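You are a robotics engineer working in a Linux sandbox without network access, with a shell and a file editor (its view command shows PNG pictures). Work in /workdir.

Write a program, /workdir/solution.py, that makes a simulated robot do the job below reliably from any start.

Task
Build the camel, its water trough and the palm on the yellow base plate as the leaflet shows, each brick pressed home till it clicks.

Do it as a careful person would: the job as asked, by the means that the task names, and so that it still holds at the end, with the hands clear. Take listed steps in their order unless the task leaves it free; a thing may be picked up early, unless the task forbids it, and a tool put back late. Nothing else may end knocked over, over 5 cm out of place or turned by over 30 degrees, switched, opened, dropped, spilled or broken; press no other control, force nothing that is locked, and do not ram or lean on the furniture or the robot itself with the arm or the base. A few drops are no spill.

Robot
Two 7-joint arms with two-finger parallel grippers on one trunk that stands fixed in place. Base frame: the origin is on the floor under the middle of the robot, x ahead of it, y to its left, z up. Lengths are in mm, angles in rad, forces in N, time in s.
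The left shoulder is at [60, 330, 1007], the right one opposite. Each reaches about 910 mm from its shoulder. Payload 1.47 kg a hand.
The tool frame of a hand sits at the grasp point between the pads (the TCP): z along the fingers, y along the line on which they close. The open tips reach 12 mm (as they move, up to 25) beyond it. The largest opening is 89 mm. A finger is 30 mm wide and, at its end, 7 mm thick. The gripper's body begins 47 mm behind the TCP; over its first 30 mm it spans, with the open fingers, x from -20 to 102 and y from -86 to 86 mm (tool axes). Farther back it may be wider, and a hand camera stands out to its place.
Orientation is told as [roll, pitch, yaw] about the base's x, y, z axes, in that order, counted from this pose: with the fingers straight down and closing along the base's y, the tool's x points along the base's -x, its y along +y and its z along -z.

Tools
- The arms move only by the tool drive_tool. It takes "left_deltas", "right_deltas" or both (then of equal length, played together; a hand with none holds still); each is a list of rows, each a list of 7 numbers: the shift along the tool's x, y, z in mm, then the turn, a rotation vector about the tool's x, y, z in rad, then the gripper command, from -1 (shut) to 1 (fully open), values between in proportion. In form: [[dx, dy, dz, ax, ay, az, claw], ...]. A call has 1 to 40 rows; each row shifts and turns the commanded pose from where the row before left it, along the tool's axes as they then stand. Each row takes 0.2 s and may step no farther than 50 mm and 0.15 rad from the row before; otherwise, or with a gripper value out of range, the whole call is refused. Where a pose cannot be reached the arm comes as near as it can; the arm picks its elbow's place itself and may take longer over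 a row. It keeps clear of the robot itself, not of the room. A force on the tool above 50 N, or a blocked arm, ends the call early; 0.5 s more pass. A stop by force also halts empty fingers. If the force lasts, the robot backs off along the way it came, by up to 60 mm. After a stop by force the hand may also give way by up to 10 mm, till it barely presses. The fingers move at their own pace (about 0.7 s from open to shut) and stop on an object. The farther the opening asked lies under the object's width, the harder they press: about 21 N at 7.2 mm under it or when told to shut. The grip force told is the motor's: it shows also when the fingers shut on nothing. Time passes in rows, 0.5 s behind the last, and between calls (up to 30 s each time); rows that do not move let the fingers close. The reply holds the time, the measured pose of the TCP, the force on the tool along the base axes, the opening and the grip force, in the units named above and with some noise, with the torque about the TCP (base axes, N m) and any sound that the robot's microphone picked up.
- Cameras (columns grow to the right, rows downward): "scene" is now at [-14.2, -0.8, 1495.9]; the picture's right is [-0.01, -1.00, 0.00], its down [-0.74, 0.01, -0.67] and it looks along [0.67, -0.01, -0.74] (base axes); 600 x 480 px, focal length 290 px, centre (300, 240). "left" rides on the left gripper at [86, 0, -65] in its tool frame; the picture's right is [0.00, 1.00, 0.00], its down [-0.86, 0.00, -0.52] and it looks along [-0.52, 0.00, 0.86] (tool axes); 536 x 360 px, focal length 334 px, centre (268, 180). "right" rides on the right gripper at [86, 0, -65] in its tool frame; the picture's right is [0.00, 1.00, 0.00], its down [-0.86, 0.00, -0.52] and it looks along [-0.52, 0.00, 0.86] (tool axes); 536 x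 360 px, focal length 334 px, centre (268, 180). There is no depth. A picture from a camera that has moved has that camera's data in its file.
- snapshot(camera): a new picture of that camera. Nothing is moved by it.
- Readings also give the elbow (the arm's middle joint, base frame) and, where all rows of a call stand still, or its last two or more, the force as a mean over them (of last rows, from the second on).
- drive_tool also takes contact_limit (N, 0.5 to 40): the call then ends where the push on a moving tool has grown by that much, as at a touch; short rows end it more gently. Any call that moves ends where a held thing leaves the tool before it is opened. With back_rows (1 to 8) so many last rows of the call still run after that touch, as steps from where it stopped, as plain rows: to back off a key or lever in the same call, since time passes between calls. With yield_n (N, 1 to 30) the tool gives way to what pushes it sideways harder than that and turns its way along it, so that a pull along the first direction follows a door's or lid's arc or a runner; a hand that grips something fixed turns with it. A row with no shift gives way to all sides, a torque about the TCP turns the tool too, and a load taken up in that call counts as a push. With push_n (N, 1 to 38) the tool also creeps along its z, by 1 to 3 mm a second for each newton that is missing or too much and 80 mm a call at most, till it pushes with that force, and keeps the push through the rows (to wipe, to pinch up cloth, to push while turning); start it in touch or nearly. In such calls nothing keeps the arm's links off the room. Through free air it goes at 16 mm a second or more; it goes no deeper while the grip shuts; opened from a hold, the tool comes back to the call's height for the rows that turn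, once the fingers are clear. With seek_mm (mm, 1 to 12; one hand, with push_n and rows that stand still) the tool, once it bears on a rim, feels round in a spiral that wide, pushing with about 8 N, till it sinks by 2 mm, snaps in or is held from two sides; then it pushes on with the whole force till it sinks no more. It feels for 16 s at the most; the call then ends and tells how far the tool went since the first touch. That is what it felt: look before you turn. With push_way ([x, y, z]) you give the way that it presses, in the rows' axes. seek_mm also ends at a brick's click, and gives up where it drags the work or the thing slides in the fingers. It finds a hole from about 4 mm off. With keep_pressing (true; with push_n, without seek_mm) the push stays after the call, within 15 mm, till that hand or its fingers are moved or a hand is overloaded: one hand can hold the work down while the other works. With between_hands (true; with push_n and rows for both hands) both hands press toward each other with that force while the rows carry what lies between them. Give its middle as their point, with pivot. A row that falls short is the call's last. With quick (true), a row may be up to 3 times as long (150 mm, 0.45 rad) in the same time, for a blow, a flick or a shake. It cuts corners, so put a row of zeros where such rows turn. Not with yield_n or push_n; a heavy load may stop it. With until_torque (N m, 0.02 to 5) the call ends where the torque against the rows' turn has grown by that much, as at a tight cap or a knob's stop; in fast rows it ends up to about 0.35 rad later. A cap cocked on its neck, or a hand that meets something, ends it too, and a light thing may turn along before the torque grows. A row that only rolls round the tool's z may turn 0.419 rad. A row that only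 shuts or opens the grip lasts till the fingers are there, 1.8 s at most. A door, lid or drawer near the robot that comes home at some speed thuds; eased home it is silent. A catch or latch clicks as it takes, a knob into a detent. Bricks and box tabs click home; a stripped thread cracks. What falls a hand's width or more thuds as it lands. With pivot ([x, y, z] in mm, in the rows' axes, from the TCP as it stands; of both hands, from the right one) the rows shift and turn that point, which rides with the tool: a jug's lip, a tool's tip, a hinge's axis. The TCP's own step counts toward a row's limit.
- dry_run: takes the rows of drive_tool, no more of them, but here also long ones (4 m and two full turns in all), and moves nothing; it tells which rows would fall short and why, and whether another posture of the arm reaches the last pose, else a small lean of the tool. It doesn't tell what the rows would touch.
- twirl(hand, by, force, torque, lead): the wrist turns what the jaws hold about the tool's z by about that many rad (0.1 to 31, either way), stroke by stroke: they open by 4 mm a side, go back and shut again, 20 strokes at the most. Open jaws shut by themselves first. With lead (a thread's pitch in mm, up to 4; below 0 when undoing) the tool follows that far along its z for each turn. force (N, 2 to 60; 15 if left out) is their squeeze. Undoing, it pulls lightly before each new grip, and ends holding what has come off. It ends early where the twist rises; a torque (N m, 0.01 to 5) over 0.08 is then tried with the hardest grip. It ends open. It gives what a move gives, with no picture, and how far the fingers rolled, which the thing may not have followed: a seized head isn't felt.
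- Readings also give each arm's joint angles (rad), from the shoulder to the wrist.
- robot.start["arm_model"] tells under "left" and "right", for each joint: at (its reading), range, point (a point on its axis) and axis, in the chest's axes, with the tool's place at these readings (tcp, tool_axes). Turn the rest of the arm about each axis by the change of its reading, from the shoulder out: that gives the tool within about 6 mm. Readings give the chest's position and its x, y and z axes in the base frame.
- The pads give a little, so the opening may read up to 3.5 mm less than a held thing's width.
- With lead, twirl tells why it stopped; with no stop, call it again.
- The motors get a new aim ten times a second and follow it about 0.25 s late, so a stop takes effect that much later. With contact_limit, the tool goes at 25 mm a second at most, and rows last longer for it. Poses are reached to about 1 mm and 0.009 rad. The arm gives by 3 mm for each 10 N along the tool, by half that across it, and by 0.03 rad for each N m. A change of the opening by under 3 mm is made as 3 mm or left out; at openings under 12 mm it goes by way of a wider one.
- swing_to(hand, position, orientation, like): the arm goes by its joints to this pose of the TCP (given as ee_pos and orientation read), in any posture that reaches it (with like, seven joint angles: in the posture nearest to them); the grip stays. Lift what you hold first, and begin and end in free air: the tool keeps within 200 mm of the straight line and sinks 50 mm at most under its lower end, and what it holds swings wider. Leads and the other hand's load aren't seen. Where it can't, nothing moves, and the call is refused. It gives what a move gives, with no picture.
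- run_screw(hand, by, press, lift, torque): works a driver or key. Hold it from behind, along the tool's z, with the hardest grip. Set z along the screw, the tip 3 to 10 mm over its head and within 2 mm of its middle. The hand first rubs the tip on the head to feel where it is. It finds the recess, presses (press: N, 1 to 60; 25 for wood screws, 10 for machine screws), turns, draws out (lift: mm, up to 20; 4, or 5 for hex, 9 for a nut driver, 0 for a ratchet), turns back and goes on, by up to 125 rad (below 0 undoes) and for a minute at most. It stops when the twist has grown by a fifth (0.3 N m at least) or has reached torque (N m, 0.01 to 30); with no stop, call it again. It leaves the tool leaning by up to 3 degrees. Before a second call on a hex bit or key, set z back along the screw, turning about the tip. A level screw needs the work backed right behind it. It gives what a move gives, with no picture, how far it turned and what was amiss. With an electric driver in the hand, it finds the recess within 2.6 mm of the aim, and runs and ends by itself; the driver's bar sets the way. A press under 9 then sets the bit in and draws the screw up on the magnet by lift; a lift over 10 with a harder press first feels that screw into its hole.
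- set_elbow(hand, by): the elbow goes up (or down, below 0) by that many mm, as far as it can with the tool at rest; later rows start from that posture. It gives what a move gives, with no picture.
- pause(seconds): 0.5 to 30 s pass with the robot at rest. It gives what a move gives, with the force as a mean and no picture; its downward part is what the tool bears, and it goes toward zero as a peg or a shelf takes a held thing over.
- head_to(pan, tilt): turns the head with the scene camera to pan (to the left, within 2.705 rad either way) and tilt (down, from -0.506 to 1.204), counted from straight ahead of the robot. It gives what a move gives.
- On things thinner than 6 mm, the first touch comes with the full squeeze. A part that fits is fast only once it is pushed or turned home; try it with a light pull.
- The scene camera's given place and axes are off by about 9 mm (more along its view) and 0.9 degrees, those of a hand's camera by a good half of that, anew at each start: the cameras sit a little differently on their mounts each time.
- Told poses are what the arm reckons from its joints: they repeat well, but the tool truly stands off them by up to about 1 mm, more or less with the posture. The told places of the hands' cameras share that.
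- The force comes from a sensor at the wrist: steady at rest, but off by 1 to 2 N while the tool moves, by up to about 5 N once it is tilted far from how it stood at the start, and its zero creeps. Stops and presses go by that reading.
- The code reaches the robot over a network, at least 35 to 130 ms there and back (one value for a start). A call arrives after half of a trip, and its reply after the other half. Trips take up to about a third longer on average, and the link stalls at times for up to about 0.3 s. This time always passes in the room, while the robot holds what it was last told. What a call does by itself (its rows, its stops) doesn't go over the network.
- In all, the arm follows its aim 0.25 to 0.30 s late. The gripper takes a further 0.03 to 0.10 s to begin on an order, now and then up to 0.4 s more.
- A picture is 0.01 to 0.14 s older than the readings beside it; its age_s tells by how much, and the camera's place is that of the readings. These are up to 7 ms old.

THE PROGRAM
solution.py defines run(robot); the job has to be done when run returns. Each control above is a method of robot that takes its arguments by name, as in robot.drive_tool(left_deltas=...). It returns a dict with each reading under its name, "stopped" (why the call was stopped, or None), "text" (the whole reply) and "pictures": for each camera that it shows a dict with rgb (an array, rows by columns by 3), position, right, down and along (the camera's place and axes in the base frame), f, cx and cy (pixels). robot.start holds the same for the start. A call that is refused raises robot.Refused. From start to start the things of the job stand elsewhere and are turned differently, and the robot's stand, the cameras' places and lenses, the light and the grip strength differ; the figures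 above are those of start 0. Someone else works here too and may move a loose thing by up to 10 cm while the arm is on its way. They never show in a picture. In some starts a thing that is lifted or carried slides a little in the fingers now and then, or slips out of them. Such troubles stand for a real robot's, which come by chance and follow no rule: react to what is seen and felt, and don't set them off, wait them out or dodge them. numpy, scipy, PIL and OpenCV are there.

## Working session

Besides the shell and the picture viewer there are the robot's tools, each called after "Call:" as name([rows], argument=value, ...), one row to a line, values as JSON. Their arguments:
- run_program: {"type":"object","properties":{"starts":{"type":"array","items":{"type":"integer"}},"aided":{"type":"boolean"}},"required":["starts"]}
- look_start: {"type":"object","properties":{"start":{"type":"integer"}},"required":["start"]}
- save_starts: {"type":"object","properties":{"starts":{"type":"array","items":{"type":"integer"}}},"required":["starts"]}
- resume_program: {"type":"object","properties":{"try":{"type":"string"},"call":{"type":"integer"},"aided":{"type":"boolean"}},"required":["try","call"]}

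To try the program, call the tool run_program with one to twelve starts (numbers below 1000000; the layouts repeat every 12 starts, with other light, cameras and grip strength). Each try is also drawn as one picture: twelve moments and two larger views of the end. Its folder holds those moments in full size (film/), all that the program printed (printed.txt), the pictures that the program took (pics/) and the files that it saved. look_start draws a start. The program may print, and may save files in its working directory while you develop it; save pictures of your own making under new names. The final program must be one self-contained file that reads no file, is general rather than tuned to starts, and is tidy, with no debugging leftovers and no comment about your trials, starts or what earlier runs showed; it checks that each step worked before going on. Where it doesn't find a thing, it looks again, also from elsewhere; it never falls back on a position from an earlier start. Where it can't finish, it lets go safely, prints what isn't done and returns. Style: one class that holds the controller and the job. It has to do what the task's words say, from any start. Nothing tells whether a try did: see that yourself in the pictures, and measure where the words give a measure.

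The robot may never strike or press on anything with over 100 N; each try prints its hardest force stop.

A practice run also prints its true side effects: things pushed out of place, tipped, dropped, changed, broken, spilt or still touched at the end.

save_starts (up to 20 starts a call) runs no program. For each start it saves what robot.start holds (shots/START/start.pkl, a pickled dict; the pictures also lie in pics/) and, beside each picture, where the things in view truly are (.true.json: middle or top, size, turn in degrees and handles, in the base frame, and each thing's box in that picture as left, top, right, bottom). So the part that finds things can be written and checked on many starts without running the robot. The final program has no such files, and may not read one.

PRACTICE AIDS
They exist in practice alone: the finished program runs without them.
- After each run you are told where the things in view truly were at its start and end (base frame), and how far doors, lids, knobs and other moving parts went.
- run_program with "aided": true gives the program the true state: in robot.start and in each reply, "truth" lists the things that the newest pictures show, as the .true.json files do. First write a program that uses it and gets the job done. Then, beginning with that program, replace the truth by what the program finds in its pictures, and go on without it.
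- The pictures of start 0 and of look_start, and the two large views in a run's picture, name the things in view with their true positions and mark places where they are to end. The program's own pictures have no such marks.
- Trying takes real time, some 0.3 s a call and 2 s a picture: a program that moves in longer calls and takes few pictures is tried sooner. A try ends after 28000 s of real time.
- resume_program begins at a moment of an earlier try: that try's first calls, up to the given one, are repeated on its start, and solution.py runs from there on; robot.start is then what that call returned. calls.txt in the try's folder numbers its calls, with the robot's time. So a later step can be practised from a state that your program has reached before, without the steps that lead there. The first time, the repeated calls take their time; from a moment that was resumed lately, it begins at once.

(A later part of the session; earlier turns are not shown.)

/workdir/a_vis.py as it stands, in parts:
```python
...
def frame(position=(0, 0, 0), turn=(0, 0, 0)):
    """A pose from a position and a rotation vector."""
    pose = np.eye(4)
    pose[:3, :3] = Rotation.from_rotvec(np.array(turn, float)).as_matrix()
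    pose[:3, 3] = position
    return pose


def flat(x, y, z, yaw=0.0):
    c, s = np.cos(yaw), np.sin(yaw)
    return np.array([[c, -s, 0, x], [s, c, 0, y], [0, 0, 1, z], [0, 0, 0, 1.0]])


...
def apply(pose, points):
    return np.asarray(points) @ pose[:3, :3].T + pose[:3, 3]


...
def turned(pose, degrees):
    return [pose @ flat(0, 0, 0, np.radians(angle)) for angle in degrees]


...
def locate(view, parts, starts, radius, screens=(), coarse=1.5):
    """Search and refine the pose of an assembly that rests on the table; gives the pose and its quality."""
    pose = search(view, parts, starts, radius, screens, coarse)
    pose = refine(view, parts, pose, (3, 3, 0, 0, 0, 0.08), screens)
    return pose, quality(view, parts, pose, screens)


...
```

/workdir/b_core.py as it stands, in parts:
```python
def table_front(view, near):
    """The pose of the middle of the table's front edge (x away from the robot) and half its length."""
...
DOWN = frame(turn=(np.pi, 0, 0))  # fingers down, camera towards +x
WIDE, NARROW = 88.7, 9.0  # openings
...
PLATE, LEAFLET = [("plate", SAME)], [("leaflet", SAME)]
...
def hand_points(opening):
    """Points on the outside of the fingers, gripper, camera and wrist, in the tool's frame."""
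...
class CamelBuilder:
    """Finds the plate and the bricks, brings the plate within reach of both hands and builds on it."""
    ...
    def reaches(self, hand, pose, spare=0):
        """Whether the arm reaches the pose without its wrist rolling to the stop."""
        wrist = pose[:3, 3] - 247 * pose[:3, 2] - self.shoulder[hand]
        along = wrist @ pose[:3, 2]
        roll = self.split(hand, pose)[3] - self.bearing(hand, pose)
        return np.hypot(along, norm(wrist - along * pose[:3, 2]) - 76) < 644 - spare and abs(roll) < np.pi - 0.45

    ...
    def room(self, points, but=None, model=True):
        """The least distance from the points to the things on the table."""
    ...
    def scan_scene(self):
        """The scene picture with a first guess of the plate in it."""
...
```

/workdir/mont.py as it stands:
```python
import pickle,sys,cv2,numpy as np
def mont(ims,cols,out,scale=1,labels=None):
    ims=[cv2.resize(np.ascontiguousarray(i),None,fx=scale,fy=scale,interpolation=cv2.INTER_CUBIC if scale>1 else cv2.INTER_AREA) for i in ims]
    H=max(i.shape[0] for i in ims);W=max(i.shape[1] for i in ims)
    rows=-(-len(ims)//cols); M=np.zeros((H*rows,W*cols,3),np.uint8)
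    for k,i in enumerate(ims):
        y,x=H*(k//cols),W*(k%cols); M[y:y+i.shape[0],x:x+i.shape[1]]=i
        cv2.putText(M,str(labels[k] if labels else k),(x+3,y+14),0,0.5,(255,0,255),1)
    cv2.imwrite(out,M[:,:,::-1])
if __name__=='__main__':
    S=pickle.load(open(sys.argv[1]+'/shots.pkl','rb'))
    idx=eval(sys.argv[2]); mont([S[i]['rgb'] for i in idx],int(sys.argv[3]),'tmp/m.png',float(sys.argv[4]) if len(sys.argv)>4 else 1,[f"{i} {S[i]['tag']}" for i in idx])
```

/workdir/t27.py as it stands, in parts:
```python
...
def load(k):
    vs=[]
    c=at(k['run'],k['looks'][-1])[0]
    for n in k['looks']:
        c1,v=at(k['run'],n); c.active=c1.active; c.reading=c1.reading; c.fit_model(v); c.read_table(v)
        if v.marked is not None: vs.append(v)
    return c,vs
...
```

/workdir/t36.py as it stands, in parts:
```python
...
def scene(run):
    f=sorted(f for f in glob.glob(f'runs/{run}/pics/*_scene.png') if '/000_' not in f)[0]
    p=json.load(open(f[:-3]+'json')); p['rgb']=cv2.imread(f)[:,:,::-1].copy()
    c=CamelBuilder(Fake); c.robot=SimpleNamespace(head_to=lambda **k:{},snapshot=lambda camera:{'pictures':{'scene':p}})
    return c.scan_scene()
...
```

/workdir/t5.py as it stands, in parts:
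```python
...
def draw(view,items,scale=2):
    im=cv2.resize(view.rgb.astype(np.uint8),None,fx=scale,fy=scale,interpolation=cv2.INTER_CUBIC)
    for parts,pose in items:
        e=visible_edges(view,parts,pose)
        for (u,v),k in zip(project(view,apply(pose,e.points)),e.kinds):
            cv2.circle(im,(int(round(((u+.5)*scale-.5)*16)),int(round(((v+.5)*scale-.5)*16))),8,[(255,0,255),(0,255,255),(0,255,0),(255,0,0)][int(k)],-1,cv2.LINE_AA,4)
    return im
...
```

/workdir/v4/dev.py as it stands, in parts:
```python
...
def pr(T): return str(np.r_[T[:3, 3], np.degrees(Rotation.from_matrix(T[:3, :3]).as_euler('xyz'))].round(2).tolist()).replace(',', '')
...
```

Call:
run_program(starts=[48,49,50,51,52,53,54,55,56,57,58,59])

```text
start 48: the program ran to its end; ended at 944 s after 726 calls; force stops 0; side effects: none; picture: runs/025_start48/film.png
truly, at the start (base frame, mm): yellow base plate middle [703.0, -20.0, 745.0], turned -113.0 degrees; brown two-by-two brick middle [598.0, -106.0, 752.0], turned 91.0 degrees; brown two-by-two brick middle [632.0, -339.0, 752.0], turned -82.0 degrees; blue two-by-two brick middle [586.0, -197.0, 752.0], turned -76.0 degrees; orange two-by-two brick middle [758.0, 145.0, 752.0], turned -107.0 degrees; orange two-by-two brick middle [660.0, -197.0, 752.0], turned 97.0 degrees; orange two-by-eight brick middle [648.0, 274.0, 752.0], turned -97.0 degrees; orange two-by-two sloped brick middle [800.0, -174.0, 752.0], turned -70.0 degrees; red two-by-two brick middle [579.0, 357.0, 752.0], turned 107.0 degrees; orange two-by-two sloped brick middle [557.0, 294.0, 752.0], turned 94.0 degrees; orange two-by-two brick middle [690.0, -311.0, 752.0], turned -87.0 degrees; white two-by-two brick middle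 [637.0, -399.0, 752.0], turned -102.0 degrees; orange two-by-two brick middle [681.0, 467.0, 752.0], turned -113.0 degrees; orange two-by-three sloped brick middle [645.0, -463.0, 752.0], turned -108.0 degrees; brown two-by-two brick middle [724.0, 312.0, 752.0], turned 78.0 degrees; brown two-by-two brick middle [546.0, -322.0, 752.0], turned -83.0 degrees
truly, at the end (base frame, mm): yellow base plate middle [598.0, 17.0, 745.0], turned -90.0 degrees; brown two-by-two brick middle [598.0, 97.0, 758.0], turned 90.0 degrees; brown two-by-two brick middle [599.0, -78.0, 758.0], turned -89.0 degrees; blue two-by-two brick middle [599.0, -31.0, 758.0], turned -90.0 degrees; orange two-by-two brick middle [598.0, 1.0, 835.0], turned -90.0 degrees; orange two-by-eight brick middle [598.0, 49.0, 797.0], turned -90.0 degrees; orange two-by-two sloped brick middle [598.0, 33.0, 816.0], turned -90.0 degrees; red two-by-two brick middle [598.0, 65.0, 816.0], turned 90.0 degrees; orange two-by-two sloped brick middle [598.0, 97.0, 816.0], turned 90.0 degrees; white two-by-two brick middle [598.0, 65.0, 835.0], turned -90.0 degrees; orange two-by-two brick middle [598.0, 1.0, 816.0], turned -90.0 degrees; orange two-by-three sloped brick middle [598.0, -7.0, 854.0], turned -89.0 degrees; brown two-by-two brick middle [599.0, -79.0, 797.0], turned 91.0 degrees; brown two-by-two brick middle [598.0, 34.0, 758.0], turned -90.0 degrees; brown two-by-two brick middle [599.0, -79.0, 777.0], turned 1.0 degrees; brown two-by-two brick middle [599.0, -78.0, 816.0], turned 90.0 degrees
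The camel, its trough and the palm are built.
built 20 calls 726 clock 943.8 cpu 116

start 49: the program ran to its end; ended at 21 s after 14 calls; force stops 0; side effects: none; picture: runs/025_start49/film.png
truly, at the start (base frame, mm): yellow base plate middle [729.0, 21.0, 745.0], turned -96.0 degrees; brown two-by-two brick middle [617.0, -134.0, 752.0], turned 58.0 degrees; brown two-by-two brick middle [782.0, -197.0, 752.0], turned -60.0 degrees; blue two-by-two brick middle [599.0, -214.0, 752.0], turned -72.0 degrees; orange two-by-two brick middle [727.0, 248.0, 752.0], turned -92.0 degrees; orange two-by-two brick middle [804.0, -287.0, 752.0], turned 79.0 degrees; orange two-by-eight brick middle [639.0, 312.0, 752.0], turned -93.0 degrees; orange two-by-two sloped brick middle [700.0, -156.0, 752.0], turned -95.0 degrees; red two-by-two brick middle [545.0, 345.0, 752.0], turned 99.0 degrees; orange two-by-two sloped brick middle [573.0, 232.0, 752.0], turned 103.0 degrees; orange two-by-two brick middle [643.0, -277.0, 752.0], turned -96.0 degrees; white two-by-two brick middle [639.0, -346.0, 752.0], turned -58.0 degrees; orange two-by-two brick middle [639.0, 463.0, 752.0], turned -71.0 degrees; orange two-by-three sloped brick middle [666.0, -460.0, 752.0], turned -77.0 degrees; brown two-by-two brick middle [777.0, 302.0, 752.0], turned 89.0 degrees; brown two-by-two brick middle [545.0, -361.0, 752.0], turned -89.0 degrees
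truly, at the end (base frame, mm): yellow base plate middle [729.0, 21.0, 745.0], turned -96.0 degrees; brown two-by-two brick middle [617.0, -134.0, 752.0], turned 58.0 degrees; brown two-by-two brick middle [782.0, -197.0, 752.0], turned -60.0 degrees; blue two-by-two brick middle [599.0, -214.0, 752.0], turned -72.0 degrees; orange two-by-two brick middle [727.0, 248.0, 752.0], turned -92.0 degrees; orange two-by-two brick middle [804.0, -287.0, 752.0], turned 79.0 degrees; orange two-by-eight brick middle [639.0, 312.0, 752.0], turned -93.0 degrees; orange two-by-two sloped brick middle [700.0, -156.0, 752.0], turned -95.0 degrees; red two-by-two brick middle [545.0, 345.0, 752.0], turned 99.0 degrees; orange two-by-two sloped brick middle [573.0, 232.0, 752.0], turned 103.0 degrees; orange two-by-two brick middle [643.0, -277.0, 752.0], turned -96.0 degrees; white two-by-two brick middle [639.0, -346.0, 752.0], turned -58.0 degrees; orange two-by-two brick middle [639.0, 463.0, 752.0], turned -71.0 degrees; orange two-by-three sloped brick middle [666.0, -460.0, 752.0], turned -77.0 degrees; brown two-by-two brick middle [777.0, 302.0, 752.0], turned 89.0 degrees; brown two-by-two brick middle [545.0, -361.0, 752.0], turned -89.0 degrees
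Not finished, because the right camera can't be calibrated on the plate. Bricks not built in: brown 2x2 brick, brown 2x2 brick, blue 2x2 brick, orange 2x2 brick, orange 2x2 brick, orange 2x8 brick, orange 2x2 sloped brick, red 2x2 brick, orange 2x2 sloped brick, white 2x2 brick, orange 2x2 brick, orange 2x2 brick, orange 2x3 sloped brick, brown 2x2 brick, brown 2x2 brick, brown 2x2 brick, brown 2x2 brick, green 2x4 brick, green 2x4 brick, green 2x2 brick.
built 0 calls 14 clock 21.2 cpu 2

start 50: the program ran to its end; ended at 958 s after 733 calls; force stops 0; side effects: none; picture: runs/025_start50/film.png
truly, at the start (base frame, mm): yellow base plate middle [717.0, -10.0, 745.0], turned -122.0 degrees; brown two-by-two brick middle [651.0, -199.0, 752.0], turned 73.0 degrees; brown two-by-two brick middle [716.0, -377.0, 752.0], turned -67.0 degrees; blue two-by-two brick middle [570.0, -95.0, 752.0], turned -126.0 degrees; orange two-by-two brick middle [718.0, 232.0, 752.0], turned -76.0 degrees; orange two-by-two brick middle [736.0, -288.0, 752.0], turned 82.0 degrees; orange two-by-eight brick middle [773.0, 227.0, 752.0], turned -88.0 degrees; orange two-by-two sloped brick middle [732.0, -217.0, 752.0], turned -73.0 degrees; red two-by-two brick middle [590.0, 353.0, 752.0], turned 94.0 degrees; orange two-by-two sloped brick middle [658.0, 229.0, 752.0], turned 95.0 degrees; orange two-by-two brick middle [551.0, -208.0, 752.0], turned -70.0 degrees; white two-by-two brick middle [667.0, -307.0, 752.0], turned -90.0 degrees; orange two-by-two brick middle [643.0, 360.0, 752.0], turned -105.0 degrees; orange two-by-three sloped brick middle [572.0, -452.0, 752.0], turned -104.0 degrees; brown two-by-two brick middle [666.0, 289.0, 752.0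], turned 86.0 degrees; brown two-by-two brick middle [588.0, -365.0, 752.0], turned -104.0 degrees
truly, at the end (base frame, mm): yellow base plate middle [586.0, 23.0, 745.0], turned -90.0 degrees; brown two-by-two brick middle [585.0, 103.0, 758.0], turned 90.0 degrees; brown two-by-two brick middle [586.0, -73.0, 777.0], turned -90.0 degrees; blue two-by-two brick middle [586.0, -25.0, 758.0], turned -90.0 degrees; orange two-by-two brick middle [586.0, 7.0, 816.0], turned -90.0 degrees; orange two-by-eight brick middle [585.0, 55.0, 796.0], turned -90.0 degrees; orange two-by-two sloped brick middle [586.0, 39.0, 816.0], turned -90.0 degrees; red two-by-two brick middle [585.0, 71.0, 816.0], turned 0.0 degrees; orange two-by-two sloped brick middle [585.0, 103.0, 816.0], turned 90.0 degrees; orange two-by-two brick middle [585.0, 103.0, 777.0], turned -90.0 degrees; white two-by-two brick middle [585.0, 71.0, 835.0], turned -90.0 degrees; orange two-by-two brick middle [586.0, 7.0, 835.0], turned -90.0 degrees; orange two-by-three sloped brick middle [586.0, -2.0, 854.0], turned -90.0 degrees; brown two-by-two brick middle [586.0, -73.0, 796.0], turned 91.0 degrees; brown two-by-two brick middle [586.0, -73.0, 758.0], turned -90.0 degrees; brown two-by-two brick middle [586.0, 39.0, 758.0], turned -90.0 degrees
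The camel, its trough and the palm are built.
built 20 calls 733 clock 957.6 cpu 109

start 51: the program ran to its end; ended at 975 s after 717 calls; force stops 0; side effects: none; picture: runs/025_start51/film.png
truly, at the start (base frame, mm): yellow base plate middle [678.0, -28.0, 745.0], turned -100.0 degrees; brown two-by-two brick middle [655.0, -213.0, 752.0], turned 96.0 degrees; brown two-by-two brick middle [639.0, -329.0, 752.0], turned -82.0 degrees; blue two-by-two brick middle [551.0, -176.0, 752.0], turned -88.0 degrees; orange two-by-two brick middle [764.0, 157.0, 752.0], turned -65.0 degrees; orange two-by-two brick middle [722.0, -275.0, 752.0], turned 83.0 degrees; orange two-by-eight brick middle [777.0, 316.0, 752.0], turned -79.0 degrees; orange two-by-two sloped brick middle [781.0, -230.0, 752.0], turned -124.0 degrees; red two-by-two brick middle [701.0, 413.0, 752.0], turned 125.0 degrees; orange two-by-two sloped brick middle [566.0, 285.0, 752.0], turned 101.0 degrees; orange two-by-two brick middle [635.0, -273.0, 752.0], turned -76.0 degrees; white two-by-two brick middle [646.0, -414.0, 752.0], turned -119.0 degrees; orange two-by-two brick middle [647.0, 363.0, 752.0], turned -93.0 degrees; orange two-by-three sloped brick middle [587.0, -410.0, 752.0], turned -97.0 degrees; brown two-by-two brick middle [673.0, 266.0, 752.0], turned 54.0 degrees; brown two-by-two brick middle [555.0, -350.0, 752.0], turned -73.0 degrees
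truly, at the end (base frame, mm): yellow base plate middle [599.0, 10.0, 745.0], turned -88.0 degrees; brown two-by-two brick middle [602.0, -86.0, 758.0], turned -88.0 degrees; blue two-by-two brick middle [601.0, -38.0, 758.0], turned -88.0 degrees; orange two-by-two brick middle [599.0, -7.0, 835.0], turned -88.0 degrees; orange two-by-two brick middle [596.0, 90.0, 777.0], turned 92.0 degrees; orange two-by-eight brick middle [598.0, 41.0, 797.0], turned -88.0 degrees; orange two-by-two sloped brick middle [598.0, 25.0, 816.0], turned -88.0 degrees; red two-by-two brick middle [597.0, 57.0, 816.0], turned 92.0 degrees; orange two-by-two sloped brick middle [596.0, 89.0, 816.0], turned 92.0 degrees; orange two-by-two brick middle [599.0, 26.0, 777.0], turned -178.0 degrees; white two-by-two brick middle [597.0, 57.0, 835.0], turned -88.0 degrees; orange two-by-two brick middle [599.0, -7.0, 816.0], turned -88.0 degrees; orange two-by-three sloped brick middle [600.0, -15.0, 854.0], turned -88.0 degrees; brown two-by-two brick middle [602.0, -86.0, 797.0], turned 92.0 degrees; brown two-by-two brick middle [602.0, -86.0, 777.0], turned -88.0 degrees; brown two-by-two brick middle [596.0, 90.0, 758.0], turned -88.0 degrees
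The camel, its trough and the palm are built.
built 20 calls 717 clock 974.7 cpu 103

start 52: the program ran to its end; ended at 1011 s after 775 calls; force stops 0; side effects: none; picture: runs/025_start52/film.png
truly, at the start (base frame, mm): yellow base plate middle [717.0, -37.0, 745.0], turned -102.0 degrees; brown two-by-two brick middle [584.0, -99.0, 752.0], turned 63.0 degrees; brown two-by-two brick middle [636.0, -316.0, 752.0], turned -92.0 degrees; blue two-by-two brick middle [642.0, -190.0, 752.0], turned -107.0 degrees; orange two-by-two brick middle [708.0, 238.0, 752.0], turned -103.0 degrees; orange two-by-two brick middle [791.0, -266.0, 752.0], turned 63.0 degrees; orange two-by-eight brick middle [640.0, 232.0, 752.0], turned -93.0 degrees; orange two-by-two sloped brick middle [835.0, -85.0, 752.0], turned -116.0 degrees; red two-by-two brick middle [588.0, 337.0, 752.0], turned 90.0 degrees; orange two-by-two sloped brick middle [589.0, 265.0, 752.0], turned 95.0 degrees; orange two-by-two brick middle [677.0, -256.0, 752.0], turned -91.0 degrees; white two-by-two brick middle [609.0, -401.0, 752.0], turned -74.0 degrees; orange two-by-two brick middle [657.0, 387.0, 752.0], turned -103.0 degrees; orange two-by-three sloped brick middle [544.0, -413.0, 752.0], turned -88.0 degrees; brown two-by-two brick middle [784.0, 256.0, 752.0], turned 119.0 degrees; brown two-by-two brick middle [584.0, -336.0, 752.0], turned -76.0 degrees
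truly, at the end (base frame, mm): yellow base plate middle [591.0, 3.0, 745.0], turned -92.0 degrees; brown two-by-two brick middle [588.0, -93.0, 758.0], turned 178.0 degrees; blue two-by-two brick middle [590.0, -45.0, 758.0], turned -92.0 degrees; orange two-by-two brick middle [590.0, -13.0, 835.0], turned 88.0 degrees; orange two-by-eight brick middle [592.0, 35.0, 797.0], turned 88.0 degrees; orange two-by-two sloped brick middle [591.0, 19.0, 816.0], turned -92.0 degrees; orange two-by-two sloped brick middle [593.0, 83.0, 816.0], turned 89.0 degrees; white two-by-two brick middle [592.0, 51.0, 835.0], turned -92.0 degrees; orange two-by-two brick middle [590.0, -13.0, 816.0], turned -91.0 degrees; orange two-by-three sloped brick middle [590.0, -21.0, 854.0], turned -92.0 degrees; brown two-by-two brick middle [588.0, -93.0, 816.0], turned 88.0 degrees; brown two-by-two brick middle [588.0, -93.0, 777.0], turned -92.0 degrees; brown two-by-two brick middle [593.0, 83.0, 758.0], turned -92.0 degrees; brown two-by-two brick middle [588.0, -93.0, 796.0], turned 88.0 degrees; green two-by-four brick middle [588.0, -93.0, 835.0], turned -2.0 degrees; green two-by-four brick middle [588.0, -93.0, 854.0], turned 88.0 degrees
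The camel, its trough and the palm are built.
built 20 calls 775 clock 1011.1 cpu 118

start 53: the program ran to its end; ended at 1073 s after 762 calls; force stops 0; side effects: none; picture: runs/025_start53/film.png
truly, at the start (base frame, mm): yellow base plate middle [684.0, 22.0, 745.0], turned -55.0 degrees; brown two-by-two brick middle [717.0, -146.0, 752.0], turned 80.0 degrees; brown two-by-two brick middle [641.0, -211.0, 752.0], turned -69.0 degrees; blue two-by-two brick middle [577.0, -125.0, 752.0], turned -93.0 degrees; orange two-by-two brick middle [719.0, 259.0, 752.0], turned -79.0 degrees; orange two-by-two brick middle [742.0, -272.0, 752.0], turned 97.0 degrees; orange two-by-eight brick middle [653.0, 233.0, 752.0], turned -96.0 degrees; orange two-by-two sloped brick middle [697.0, -216.0, 752.0], turned -83.0 degrees; red two-by-two brick middle [601.0, 340.0, 752.0], turned 83.0 degrees; orange two-by-two sloped brick middle [596.0, 271.0, 752.0], turned 77.0 degrees; orange two-by-two brick middle [651.0, -279.0, 752.0], turned -101.0 degrees; white two-by-two brick middle [702.0, -436.0, 752.0], turned -107.0 degrees; orange two-by-two brick middle [647.0, 444.0, 752.0], turned -101.0 degrees; orange two-by-three sloped brick middle [584.0, -399.0, 752.0], turned -69.0 degrees; brown two-by-two brick middle [783.0, 222.0, 752.0], turned 71.0 degrees; brown two-by-two brick middle [641.0, -334.0, 752.0], turned -71.0 degrees
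truly, at the end (base frame, mm): yellow base plate middle [590.0, 32.0, 745.0], turned -90.0 degrees; brown two-by-two brick middle [590.0, 112.0, 758.0], turned 90.0 degrees; blue two-by-two brick middle [590.0, -16.0, 758.0], turned -90.0 degrees; orange two-by-two brick middle [590.0, 16.0, 816.0], turned -90.0 degrees; orange two-by-two brick middle [590.0, 48.0, 777.0], turned 90.0 degrees; orange two-by-eight brick middle [590.0, 64.0, 797.0], turned -90.0 degrees; orange two-by-two sloped brick middle [590.0, 48.0, 816.0], turned -90.0 degrees; red two-by-two brick middle [590.0, 80.0, 816.0], turned 90.0 degrees; orange two-by-two sloped brick middle [590.0, 112.0, 816.0], turned 90.0 degrees; orange two-by-two brick middle [590.0, 112.0, 777.0], turned -90.0 degrees; white two-by-two brick middle [590.0, 80.0, 835.0], turned -90.0 degrees; orange two-by-two brick middle [590.0, 16.0, 835.0], turned -90.0 degrees; orange two-by-three sloped brick middle [590.0, 8.0, 854.0], turned -90.0 degrees; brown two-by-two brick middle [590.0, -64.0, 796.0], turned -90.0 degrees; brown two-by-two brick middle [590.0, -64.0, 758.0], turned -90.0 degrees; brown two-by-two brick middle [590.0, -64.0, 777.0], turned 90.0 degrees
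The camel, its trough and the palm are built.
built 20 calls 762 clock 1073.3 cpu 118

start 54: the program ran to its end; ended at 79 s after 32 calls; force stops 0; side effects: none; picture: runs/025_start54/film.png
truly, at the start (base frame, mm): yellow base plate middle [682.0, 25.0, 745.0], turned -121.0 degrees; brown two-by-two brick middle [766.0, -192.0, 752.0], turned 99.0 degrees; brown two-by-two brick middle [643.0, -336.0, 752.0], turned -90.0 degrees; blue two-by-two brick middle [639.0, -216.0, 752.0], turned -97.0 degrees; orange two-by-two brick middle [764.0, 198.0, 752.0], turned -92.0 degrees; orange two-by-two brick middle [701.0, -258.0, 752.0], turned 128.0 degrees; orange two-by-eight brick middle [643.0, 226.0, 752.0], turned -82.0 degrees; orange two-by-two sloped brick middle [622.0, -154.0, 752.0], turned -53.0 degrees; red two-by-two brick middle [697.0, 383.0, 752.0], turned 88.0 degrees; orange two-by-two sloped brick middle [635.0, 340.0, 752.0], turned 74.0 degrees; orange two-by-two brick middle [564.0, -211.0, 752.0], turned -77.0 degrees; white two-by-two brick middle [639.0, -397.0, 752.0], turned -78.0 degrees; orange two-by-two brick middle [643.0, 442.0, 752.0], turned -78.0 degrees; orange two-by-three sloped brick middle [554.0, -406.0, 752.0], turned -95.0 degrees; brown two-by-two brick middle [710.0, 296.0, 752.0], turned 103.0 degrees; brown two-by-two brick middle [579.0, -316.0, 752.0], turned -84.0 degrees
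truly, at the end (base frame, mm): yellow base plate middle [588.0, 14.0, 745.0], turned -118.0 degrees; brown two-by-two brick middle [766.0, -192.0, 752.0], turned 99.0 degrees; brown two-by-two brick middle [643.0, -336.0, 752.0], turned -90.0 degrees; blue two-by-two brick middle [639.0, -216.0, 752.0], turned -97.0 degrees; orange two-by-two brick middle [764.0, 198.0, 752.0], turned -92.0 degrees; orange two-by-two brick middle [701.0, -258.0, 752.0], turned 128.0 degrees; orange two-by-eight brick middle [643.0, 226.0, 752.0], turned -82.0 degrees; orange two-by-two sloped brick middle [622.0, -154.0, 752.0], turned -53.0 degrees; red two-by-two brick middle [697.0, 383.0, 752.0], turned 88.0 degrees; orange two-by-two sloped brick middle [635.0, 340.0, 752.0], turned 74.0 degrees; orange two-by-two brick middle [564.0, -211.0, 752.0], turned -77.0 degrees; white two-by-two brick middle [639.0, -397.0, 752.0], turned -78.0 degrees; orange two-by-two brick middle [643.0, 442.0, 752.0], turned -78.0 degrees; orange two-by-three sloped brick middle [554.0, -406.0, 752.0], turned -95.0 degrees; brown two-by-two brick middle [710.0, 296.0, 752.0], turned 103.0 degrees; brown two-by-two brick middle [579.0, -316.0, 752.0], turned -84.0 degrees
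Not finished, because the table's height can't be felt. Bricks not built in: brown 2x2 brick, brown 2x2 brick, blue 2x2 brick, orange 2x2 brick, orange 2x2 brick, orange 2x8 brick, orange 2x2 sloped brick, red 2x2 brick, orange 2x2 sloped brick, white 2x2 brick, orange 2x2 brick, orange 2x2 brick, orange 2x3 sloped brick, brown 2x2 brick, brown 2x2 brick, brown 2x2 brick, brown 2x2 brick, green 2x4 brick, green 2x4 brick, green 2x2 brick.
built 0 calls 32 clock 79.0 cpu 7

start 55: the program ran to its end; ended at 1721 s after 702 calls; force stops 0; side effects: none; picture: runs/025_start55/film.png
truly, at the start (base frame, mm): yellow base plate middle [712.0, 13.0, 745.0], turned -88.0 degrees; brown two-by-two brick middle [589.0, -147.0, 752.0], turned 102.0 degrees; brown two-by-two brick middle [764.0, -337.0, 752.0], turned -86.0 degrees; blue two-by-two brick middle [601.0, -92.0, 752.0], turned -99.0 degrees; orange two-by-two brick middle [694.0, 190.0, 752.0], turned -65.0 degrees; orange two-by-two brick middle [712.0, -141.0, 752.0], turned 101.0 degrees; orange two-by-eight brick middle [641.0, 308.0, 752.0], turned -86.0 degrees; orange two-by-two sloped brick middle [649.0, -181.0, 752.0], turned -100.0 degrees; red two-by-two brick middle [558.0, 328.0, 752.0], turned 89.0 degrees; orange two-by-two sloped brick middle [564.0, 245.0, 752.0], turned 56.0 degrees; orange two-by-two brick middle [642.0, -244.0, 752.0], turned -64.0 degrees; white two-by-two brick middle [630.0, -418.0, 752.0], turned -96.0 degrees; orange two-by-two brick middle [690.0, 441.0, 752.0], turned -100.0 degrees; orange two-by-three sloped brick middle [567.0, -394.0, 752.0], turned -95.0 degrees; brown two-by-two brick middle [772.0, 279.0, 752.0], turned 111.0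 degrees; brown two-by-two brick middle [629.0, -331.0, 752.0], turned -51.0 degrees
truly, at the end (base frame, mm): yellow base plate middle [752.0, 366.0, 759.0], turned -85.0 degrees; brown two-by-two brick middle [746.0, 447.0, 762.0], turned 95.0 degrees; brown two-by-two brick middle [764.0, -337.0, 752.0], turned -86.0 degrees; blue two-by-two brick middle [715.0, -216.0, 752.0], turned -99.0 degrees; orange two-by-two brick middle [578.0, -169.0, 752.0], turned -116.0 degrees; orange two-by-two brick middle [712.0, -141.0, 752.0], turned 101.0 degrees; orange two-by-eight brick middle [565.0, 446.0, 752.0], turned -86.0 degrees; orange two-by-two sloped brick middle [649.0, -181.0, 752.0], turned -100.0 degrees; red two-by-two brick middle [558.0, 328.0, 752.0], turned 89.0 degrees; orange two-by-two sloped brick middle [564.0, 245.0, 752.0], turned 56.0 degrees; orange two-by-two brick middle [642.0, -244.0, 752.0], turned -64.0 degrees; white two-by-two brick middle [630.0, -418.0, 752.0], turned -96.0 degrees; orange two-by-two brick middle [690.0, 442.0, 752.0], turned -99.0 degrees; orange two-by-three sloped brick middle [567.0, -394.0, 752.0], turned -95.0 degrees; brown two-by-two brick middle [629.0, -331.0, 752.0], turned -51.0 degrees; brown two-by-two brick middle [751.0, 383.0, 772.0], turned -85.0 degrees
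Looking again, because the brown 2x2 brick has slipped out of the right hand.
Looking again, because the brown 2x2 brick has slipped out of the left hand.
Looking again, because the brown 2x2 brick has slipped out of the left hand.
Looking again, because the brown 2x2 brick has slipped out of the left hand.
Not finished, because dev cpu limit. Bricks not built in: brown 2x2 brick, blue 2x2 brick, orange 2x2 brick, orange 2x2 brick, orange 2x8 brick, orange 2x2 sloped brick, red 2x2 brick, orange 2x2 sloped brick, white 2x2 brick, orange 2x2 brick, orange 2x2 brick, orange 2x3 sloped brick, brown 2x2 brick, brown 2x2 brick, brown 2x2 brick, brown 2x2 brick, green 2x4 brick, green 2x4 brick, green 2x2 brick.
lution.py", line 1807, in watch
    if time.process_time() > CPU: raise RuntimeError('dev cpu limit')
                                  ^^^^^^^^^^^^^^^^^^^^^^^^^^^^^^^^^^^
RuntimeError: dev cpu limit

built 1 calls 702 clock 1721.3 cpu 901

start 56: the program ran to its end; ended at 1496 s after 830 calls; force stops 0; side effects: none; picture: runs/025_start56/film.png
truly, at the start (base frame, mm): yellow base plate middle [689.0, 1.0, 745.0], turned -97.0 degrees; brown two-by-two brick middle [559.0, -128.0, 752.0], turned 68.0 degrees; brown two-by-two brick middle [705.0, -320.0, 752.0], turned -117.0 degrees; blue two-by-two brick middle [561.0, -202.0, 752.0], turned -71.0 degrees; orange two-by-two brick middle [783.0, 135.0, 752.0], turned -72.0 degrees; orange two-by-two brick middle [764.0, -200.0, 752.0], turned 95.0 degrees; orange two-by-eight brick middle [638.0, 255.0, 752.0], turned -92.0 degrees; orange two-by-two sloped brick middle [830.0, -192.0, 752.0], turned -92.0 degrees; red two-by-two brick middle [569.0, 336.0, 752.0], turned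 64.0 degrees; orange two-by-two sloped brick middle [570.0, 217.0, 752.0], turned 83.0 degrees; orange two-by-two brick middle [654.0, -221.0, 752.0], turned -113.0 degrees; white two-by-two brick middle [615.0, -394.0, 752.0], turned -92.0 degrees; orange two-by-two brick middle [665.0, 452.0, 752.0], turned -78.0 degrees; orange two-by-three sloped brick middle [549.0, -441.0, 752.0], turned -83.0 degrees; brown two-by-two brick middle [738.0, 250.0, 752.0], turned 57.0 degrees; brown two-by-two brick middle [597.0, -342.0, 752.0], turned -76.0 degrees
truly, at the end (base frame, mm): yellow base plate middle [602.0, 30.0, 745.0], turned -90.0 degrees; brown two-by-two brick middle [602.0, 110.0, 758.0], turned 90.0 degrees; brown two-by-two brick middle [705.0, -320.0, 752.0], turned -117.0 degrees; blue two-by-two brick middle [602.0, -18.0, 758.0], turned -90.0 degrees; orange two-by-two brick middle [783.0, 135.0, 752.0], turned -72.0 degrees; orange two-by-two brick middle [602.0, 46.0, 777.0], turned 90.0 degrees; orange two-by-eight brick middle [602.0, 62.0, 797.0], turned -90.0 degrees; orange two-by-two sloped brick middle [887.0, -241.0, 752.0], turned -116.0 degrees; red two-by-two brick middle [602.0, 78.0, 816.0], turned 90.0 degrees; orange two-by-two sloped brick middle [602.0, 110.0, 816.0], turned 90.0 degrees; orange two-by-two brick middle [602.0, 110.0, 777.0], turned -90.0 degrees; white two-by-two brick middle [615.0, -394.0, 752.0], turned -92.0 degrees; orange two-by-two brick middle [665.0, 452.0, 752.0], turned -78.0 degrees; orange two-by-three sloped brick middle [549.0, -441.0, 752.0], turned -83.0 degrees; brown two-by-two brick middle [738.0, 250.0, 752.0], turned 57.0 degrees; brown two-by-two brick middle [602.0, 46.0, 758.0], turned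 -90.0 degrees
Not finished, because the orange 2x2 sloped brick can't be found. Bricks not built in: orange 2x2 sloped brick, white 2x2 brick, orange 2x2 brick, orange 2x2 brick, orange 2x3 sloped brick, brown 2x2 brick, brown 2x2 brick, brown 2x2 brick, brown 2x2 brick, green 2x4 brick, green 2x4 brick, green 2x2 brick.
built 8 calls 830 clock 1495.7 cpu 280

start 57: the program ran to its end; ended at 1000 s after 784 calls; force stops 0; side effects: none; picture: runs/025_start57/film.png
truly, at the start (base frame, mm): yellow base plate middle [688.0, -26.0, 745.0], turned -111.0 degrees; brown two-by-two brick middle [774.0, -199.0, 752.0], turned 93.0 degrees; brown two-by-two brick middle [652.0, -318.0, 752.0], turned -98.0 degrees; blue two-by-two brick middle [571.0, -99.0, 752.0], turned -96.0 degrees; orange two-by-two brick middle [730.0, 147.0, 752.0], turned -66.0 degrees; orange two-by-two brick middle [710.0, -261.0, 752.0], turned 103.0 degrees; orange two-by-eight brick middle [653.0, 307.0, 752.0], turned -91.0 degrees; orange two-by-two sloped brick middle [808.0, -110.0, 752.0], turned -108.0 degrees; red two-by-two brick middle [575.0, 336.0, 752.0], turned 95.0 degrees; orange two-by-two sloped brick middle [551.0, 282.0, 752.0], turned 81.0 degrees; orange two-by-two brick middle [603.0, -187.0, 752.0], turned -125.0 degrees; white two-by-two brick middle [638.0, -374.0, 752.0], turned -92.0 degrees; orange two-by-two brick middle [670.0, 414.0, 752.0], turned -104.0 degrees; orange two-by-three sloped brick middle [701.0, -424.0, 752.0], turned -73.0 degrees; brown two-by-two brick middle [645.0, 195.0, 752.0], turned 120.0 degrees; brown two-by-two brick middle [714.0, -357.0, 752.0], turned -93.0 degrees
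truly, at the end (base frame, mm): yellow base plate middle [620.0, 4.0, 745.0], turned -94.0 degrees; brown two-by-two brick middle [614.0, -92.0, 816.0], turned 86.0 degrees; brown two-by-two brick middle [614.0, -92.0, 758.0], turned -94.0 degrees; blue two-by-two brick middle [617.0, -44.0, 758.0], turned -4.0 degrees; orange two-by-two brick middle [626.0, 83.0, 777.0], turned -94.0 degrees; orange two-by-two brick middle [619.0, -12.0, 816.0], turned 86.0 degrees; orange two-by-eight brick middle [622.0, 35.0, 797.0], turned -94.0 degrees; orange two-by-two sloped brick middle [621.0, 19.0, 816.0], turned -94.0 degrees; red two-by-two brick middle [623.0, 51.0, 816.0], turned 86.0 degrees; orange two-by-two sloped brick middle [625.0, 83.0, 816.0], turned 86.0 degrees; orange two-by-two brick middle [621.0, 20.0, 777.0], turned -94.0 degrees; white two-by-two brick middle [623.0, 51.0, 835.0], turned -94.0 degrees; orange two-by-two brick middle [619.0, -12.0, 835.0], turned -94.0 degrees; orange two-by-three sloped brick middle [619.0, -20.0, 854.0], turned -94.0 degrees; brown two-by-two brick middle [621.0, 20.0, 758.0], turned 86.0 degrees; brown two-by-two brick middle [614.0, -92.0, 777.0], turned -94.0 degrees
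The camel, its trough and the palm are built.
built 20 calls 784 clock 1000.3 cpu 102

start 58: the program ran to its end; ended at 1095 s after 826 calls; force stops 0; side effects: none; picture: runs/025_start58/film.png
truly, at the start (base frame, mm): yellow base plate middle [665.0, -3.0, 745.0], turned -91.0 degrees; brown two-by-two brick middle [557.0, -139.0, 752.0], turned 68.0 degrees; brown two-by-two brick middle [683.0, -346.0, 752.0], turned -83.0 degrees; blue two-by-two brick middle [624.0, -219.0, 752.0], turned -89.0 degrees; orange two-by-two brick middle [751.0, 125.0, 752.0], turned -123.0 degrees; orange two-by-two brick middle [710.0, -266.0, 752.0], turned 98.0 degrees; orange two-by-eight brick middle [642.0, 298.0, 752.0], turned -91.0 degrees; orange two-by-two sloped brick middle [746.0, -116.0, 752.0], turned -89.0 degrees; red two-by-two brick middle [550.0, 332.0, 752.0], turned 102.0 degrees; orange two-by-two sloped brick middle [563.0, 230.0, 752.0], turned 59.0 degrees; orange two-by-two brick middle [643.0, -270.0, 752.0], turned -89.0 degrees; white two-by-two brick middle [594.0, -395.0, 752.0], turned -102.0 degrees; orange two-by-two brick middle [782.0, 358.0, 752.0], turned -75.0 degrees; orange two-by-three sloped brick middle [706.0, -406.0, 752.0], turned -103.0 degrees; brown two-by-two brick middle [830.0, 300.0, 752.0], turned 62.0 degrees; brown two-by-two brick middle [576.0, -337.0, 752.0], turned -99.0 degrees
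truly, at the end (base frame, mm): yellow base plate middle [592.0, 22.0, 745.0], turned -89.0 degrees; brown two-by-two brick middle [591.0, 102.0, 758.0], turned 91.0 degrees; brown two-by-two brick middle [592.0, -74.0, 777.0], turned -89.0 degrees; blue two-by-two brick middle [592.0, -26.0, 758.0], turned -90.0 degrees; orange two-by-two brick middle [592.0, 6.0, 816.0], turned -179.0 degrees; orange two-by-eight brick middle [591.0, 54.0, 797.0], turned -89.0 degrees; orange two-by-two sloped brick middle [591.0, 38.0, 816.0], turned -89.0 degrees; red two-by-two brick middle [591.0, 70.0, 816.0], turned 91.0 degrees; orange two-by-two sloped brick middle [591.0, 102.0, 816.0], turned 91.0 degrees; orange two-by-two brick middle [591.0, 102.0, 777.0], turned -90.0 degrees; white two-by-two brick middle [591.0, 70.0, 835.0], turned -89.0 degrees; orange two-by-two brick middle [592.0, 6.0, 835.0], turned -89.0 degrees; orange two-by-three sloped brick middle [592.0, -2.0, 854.0], turned -89.0 degrees; brown two-by-two brick middle [592.0, -74.0, 816.0], turned 91.0 degrees; brown two-by-two brick middle [592.0, -74.0, 758.0], turned -89.0 degrees; brown two-by-two brick middle [591.0, 38.0, 758.0], turned -89.0 degrees
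Looking again, because the brown 2x2 brick has slipped out of the right hand.
The camel, its trough and the palm are built.
built 20 calls 826 clock 1094.7 cpu 130

start 59: the program ran to its end; ended at 1031 s after 814 calls; force stops 0; side effects: none; picture: runs/025_start59/film.png
truly, at the start (base frame, mm): yellow base plate middle [701.0, 30.0, 745.0], turned -53.0 degrees; brown two-by-two brick middle [656.0, -188.0, 752.0], turned 127.0 degrees; brown two-by-two brick middle [667.0, -338.0, 752.0], turned -70.0 degrees; blue two-by-two brick middle [562.0, -101.0, 752.0], turned -65.0 degrees; orange two-by-two brick middle [705.0, 172.0, 752.0], turned -83.0 degrees; orange two-by-two brick middle [819.0, -276.0, 752.0], turned 119.0 degrees; orange two-by-eight brick middle [638.0, 314.0, 752.0], turned -89.0 degrees; orange two-by-two sloped brick middle [772.0, -137.0, 752.0], turned -95.0 degrees; red two-by-two brick middle [545.0, 345.0, 752.0], turned 100.0 degrees; orange two-by-two sloped brick middle [610.0, 184.0, 752.0], turned 121.0 degrees; orange two-by-two brick middle [756.0, -264.0, 752.0], turned -115.0 degrees; white two-by-two brick middle [689.0, -280.0, 752.0], turned -52.0 degrees; orange two-by-two brick middle [710.0, 431.0, 752.0], turned -90.0 degrees; orange two-by-three sloped brick middle [552.0, -392.0, 752.0], turned -91.0 degrees; brown two-by-two brick middle [789.0, 241.0, 752.0], turned 72.0 degrees; brown two-by-two brick middle [554.0, -329.0, 752.0], turned -81.0 degrees
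truly, at the end (base frame, mm): yellow base plate middle [597.0, 17.0, 745.0], turned -90.0 degrees; brown two-by-two brick middle [597.0, -79.0, 777.0], turned -90.0 degrees; blue two-by-two brick middle [597.0, -31.0, 758.0], turned -90.0 degrees; orange two-by-eight brick middle [597.0, 49.0, 797.0], turned -90.0 degrees; orange two-by-two sloped brick middle [597.0, 33.0, 816.0], turned -90.0 degrees; orange two-by-two sloped brick middle [597.0, 97.0, 816.0], turned 90.0 degrees; white two-by-two brick middle [597.0, 65.0, 835.0], turned -90.0 degrees; orange two-by-three sloped brick middle [597.0, -7.0, 854.0], turned -90.0 degrees; brown two-by-two brick middle [597.0, -79.0, 758.0], turned -90.0 degrees; brown two-by-two brick middle [597.0, -79.0, 796.0], turned 90.0 degrees; green two-by-four brick middle [597.0, -79.0, 854.0], turned 90.0 degrees; green two-by-four brick middle [597.0, -79.0, 835.0], turned -180.0 degrees; green two-by-two brick middle [597.0, -79.0, 873.0], turned 90.0 degrees
The camel, its trough and the palm are built.
built 20 calls 814 clock 1031.3 cpu 114
```

```bash
cd /workdir && cut -c1-260 runs/025_start49/log.txt; echo; cut -c1-420 runs/025_start54/log.txt; python - <<'E'
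import cv2,glob
from mont import mont
fs=sorted(glob.glob('runs/025_start49/pics/*scene.png'))[:2]
print(fs)
mont([cv2.imread(f)[:,:,::-1] for f in fs],2,'tmp/m.png',1.4)
E
```

```text
   3   13.0 SWING left [-0.463, 0.185, 0.148, 1.745, -0.031, 1.216, -1.88] 163.9, -349.9, 1285.0] chest position: [0.1, 0.2, 1007.0] chest axes: [[1.0, 0.0, 0.0], [0.0, 1.0, 0.0], [0.0, 0.0, 1.0]] head pan, tilt: [0.0, 0.829]
   5   14.1 > calibrate right

   2    9.1 SWING right [-0.248, 0.183, -0.087, 1.744, 0.019, 1.22, 1.225] 0.0, -359.9, 1286.0] chest position: [-0.1, 0.1, 1007.1] chest axes: [[1.0, 0.0, 0.0], [0.0, 1.0, 0.0], [0.0, 0.0, 1.0]] head pan, tilt: [0.056, 0.85]
   5   17.8 > calibrate right
   8   23.1  LOOK right [666.5 -27.7 984.8 179.89 0.06 -90.22] J [ 0.41  0.89  0.12  0.68 -0.09  1.58  2.07] [ 295. -219. 1152.]
   8   23.1  > spot_model <view> (0 -12 12)
   8   23.1  < spot_model True
  11   27.0  LOOK right [632.0 -3.6 830.4 -179.89 -0.11 -105.17] J [ 0.44  0.8   0.12  1.28 -0.1   1.07  2.41] [ 280. -220. 1175.]
  14   31.8  LOOK right [632.3 -3.8 830.1 179.83 0.23 -15.39] J [ 0.27  0.83  0.38  1.27 -0.31  1.1   0.95] [ 295. -244. 1168.]
  17   36.7  LOOK right [632.1 -4.1 830.2 179.83 -0.11 74.52] J [ 0.11  0.9   0.65  1.27 -0.55  1.15 -0.51] [ 310. -271. 1157.]
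  20   41.4  LOOK right [632.2 -3.6 830.6 179.89 0.0 164.82] J [-0.01  1.    0.89  1.25 -0.76  1.23 -2.  ] [ 325. -292. 1138.]
  20   41.4 < calibrate (<view> <view> <view> <view> <view>)
  20   41.4 > feel_table right (<view> <view> <view> <view> <view>)
  20   41.4  table 3 new ['<orange 2x8 [641.59 224.87 740.0 0.0 0.0 97.97]>', '<brown 2x2 [558.92 206.77 740.0 0.0 0.0 81.31]>', '<orange 2x2 [762.66 197.23 740.0 0.0 0.0 -2.54]>'] gone [] 0.7s
  22   53.2  . r 27 [601.2, 65.1, 775.3] F [-0.4, -0.3, 0.3] M [0.02, -0.06, 0.01] w 9.1 g 0.0  stopped in row 14 (right hand): the force on the tool changed by as much as was asked; the 
  25   56.0  LOOK right [600.2 64.2 835.0 180.0 0.11 -89.99] J [ 0.53  0.84  0.17  1.2  -0.13  1.11  2.27] [ 274. -196. 1165.]
  25   56.0  > find_model right
  28   64.9   LOOK right [606.3 24.6 1022.3 179.89 0.11 179.89] J [ 0.2   0.85  0.89  0.84 -0.62  1.66 -2.33] [ 290. -243. 1175.]
  28   64.9   > spot_model <view>
  28   64.9   < spot_model False
  31   74.6   LOOK right [681.5 -158.9 1022.8 -179.89 0.11 -89.99] J [ 0.18  0.68  0.17  0.94 -0.11  1.54  1.89] [ 278. -282. 1203.]
  31   74.6   > spot_model <view>
  31   74.6   < spot_model True
  31   74.6  < find_model <view>
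  31   74.6  table 5 new ['<orange 2x2 sloped [620.63 -154.15 740.0 0.0 0.0 -53.49]>', '<brown 2x2 [765.44 -192.71 740.0 0.0 0.0 9.54]>'] gone [] 2.4s
['runs/025_start49/pics/000_scene.png', 'runs/025_start49/pics/007_scene.png']
```

View /workdir/tmp/m.png

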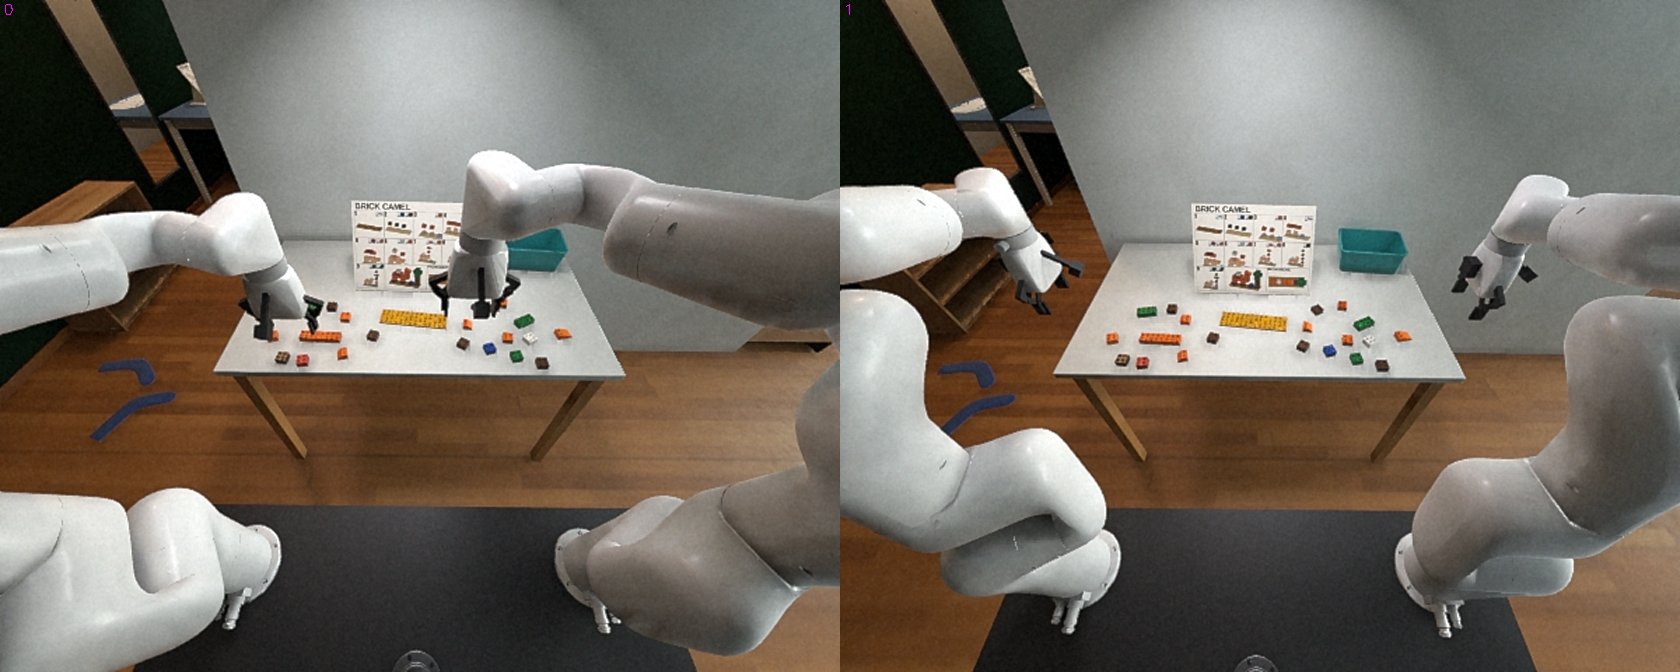

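```bash
cd /workdir && cat > t50.py <<'E'
from dbg import *
run=sys.argv[1]
f=sorted(glob.glob(f'runs/{run}/pics/*scene.png'))[1]
p=json.load(open(f[:-3]+'json')); p['rgb']=cv2.imread(f)[:,:,::-1].copy()
c=CamelBuilder(Fake); c.robot=SimpleNamespace(snapshot=lambda camera:{'pictures':{'scene':p}},head_to=lambda **k:{})
scene,c.plate=c.scan_scene(); guess=c.plate
c.front,c.half_width=table_front(scene,guess)
c.leaflet,q=locate(scene,LEAFLET,turned(flat(guess[0,3]+180,guess[1,3],c.table),range(-33,34,3)),220,coarse=2)
print(pr(guess),pr(c.front),c.half_width,pr(c.leaflet),q)
hand='right'; spot=guess[:2,3]; distance=340
for heading,pitch in product(np.radians((-90,90,0)),np.radians((0,15,-15))):
    pose=flat(*spot[:2],c.table,heading)@frame(turn=(0,-pitch,0))@DOWN
    pose=pose@flat(0.42*distance-86,0,65-0.91*distance)
    print(pr(pose),c.reaches(hand,pose),c.room(apply(pose,hand_points(WIDE))))
cv2.imwrite('tmp/m.png',draw(scene,[(LEAFLET,c.leaflet),(PLATE,guess)],3)[300:1000,400:1400,::-1])
E
python t50.py 025_start49
```

```text
[750.3  20.9 740.    0.    0.  -97.5] [527.8   4.9 740.    0.    0.   -0.9] 608.0 [919.7  16.7 740.    0.    0.   -1.1] 0.40825129266337146
[750.3 -35.9 984.4 180.    0.  -90. ] False 208.32992157091127
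[750.3  29.3 990.8 180.  -15.  -90. ] False 210.14111258195186
[750.3 -97.2 961.4 180.   15.  -90. ] False 192.17024734998031
[750.3  77.7 984.4 180.    0.   90. ] False 210.29040238992937
[750.3  12.5 990.8 180.  -15.   90. ] False 208.76484816683742
[750.3 139.  961.4 180.   15.   90. ] False 194.91158426070288
[807.1  20.9 984.4 180.    0.    0. ] False 146.5445651476108
[741.9  20.9 990.8 180.  -15.    0. ] False 224.31342778434922
[868.4  20.9 961.4 180.   15.    0. ] False 60.41228717958708
```

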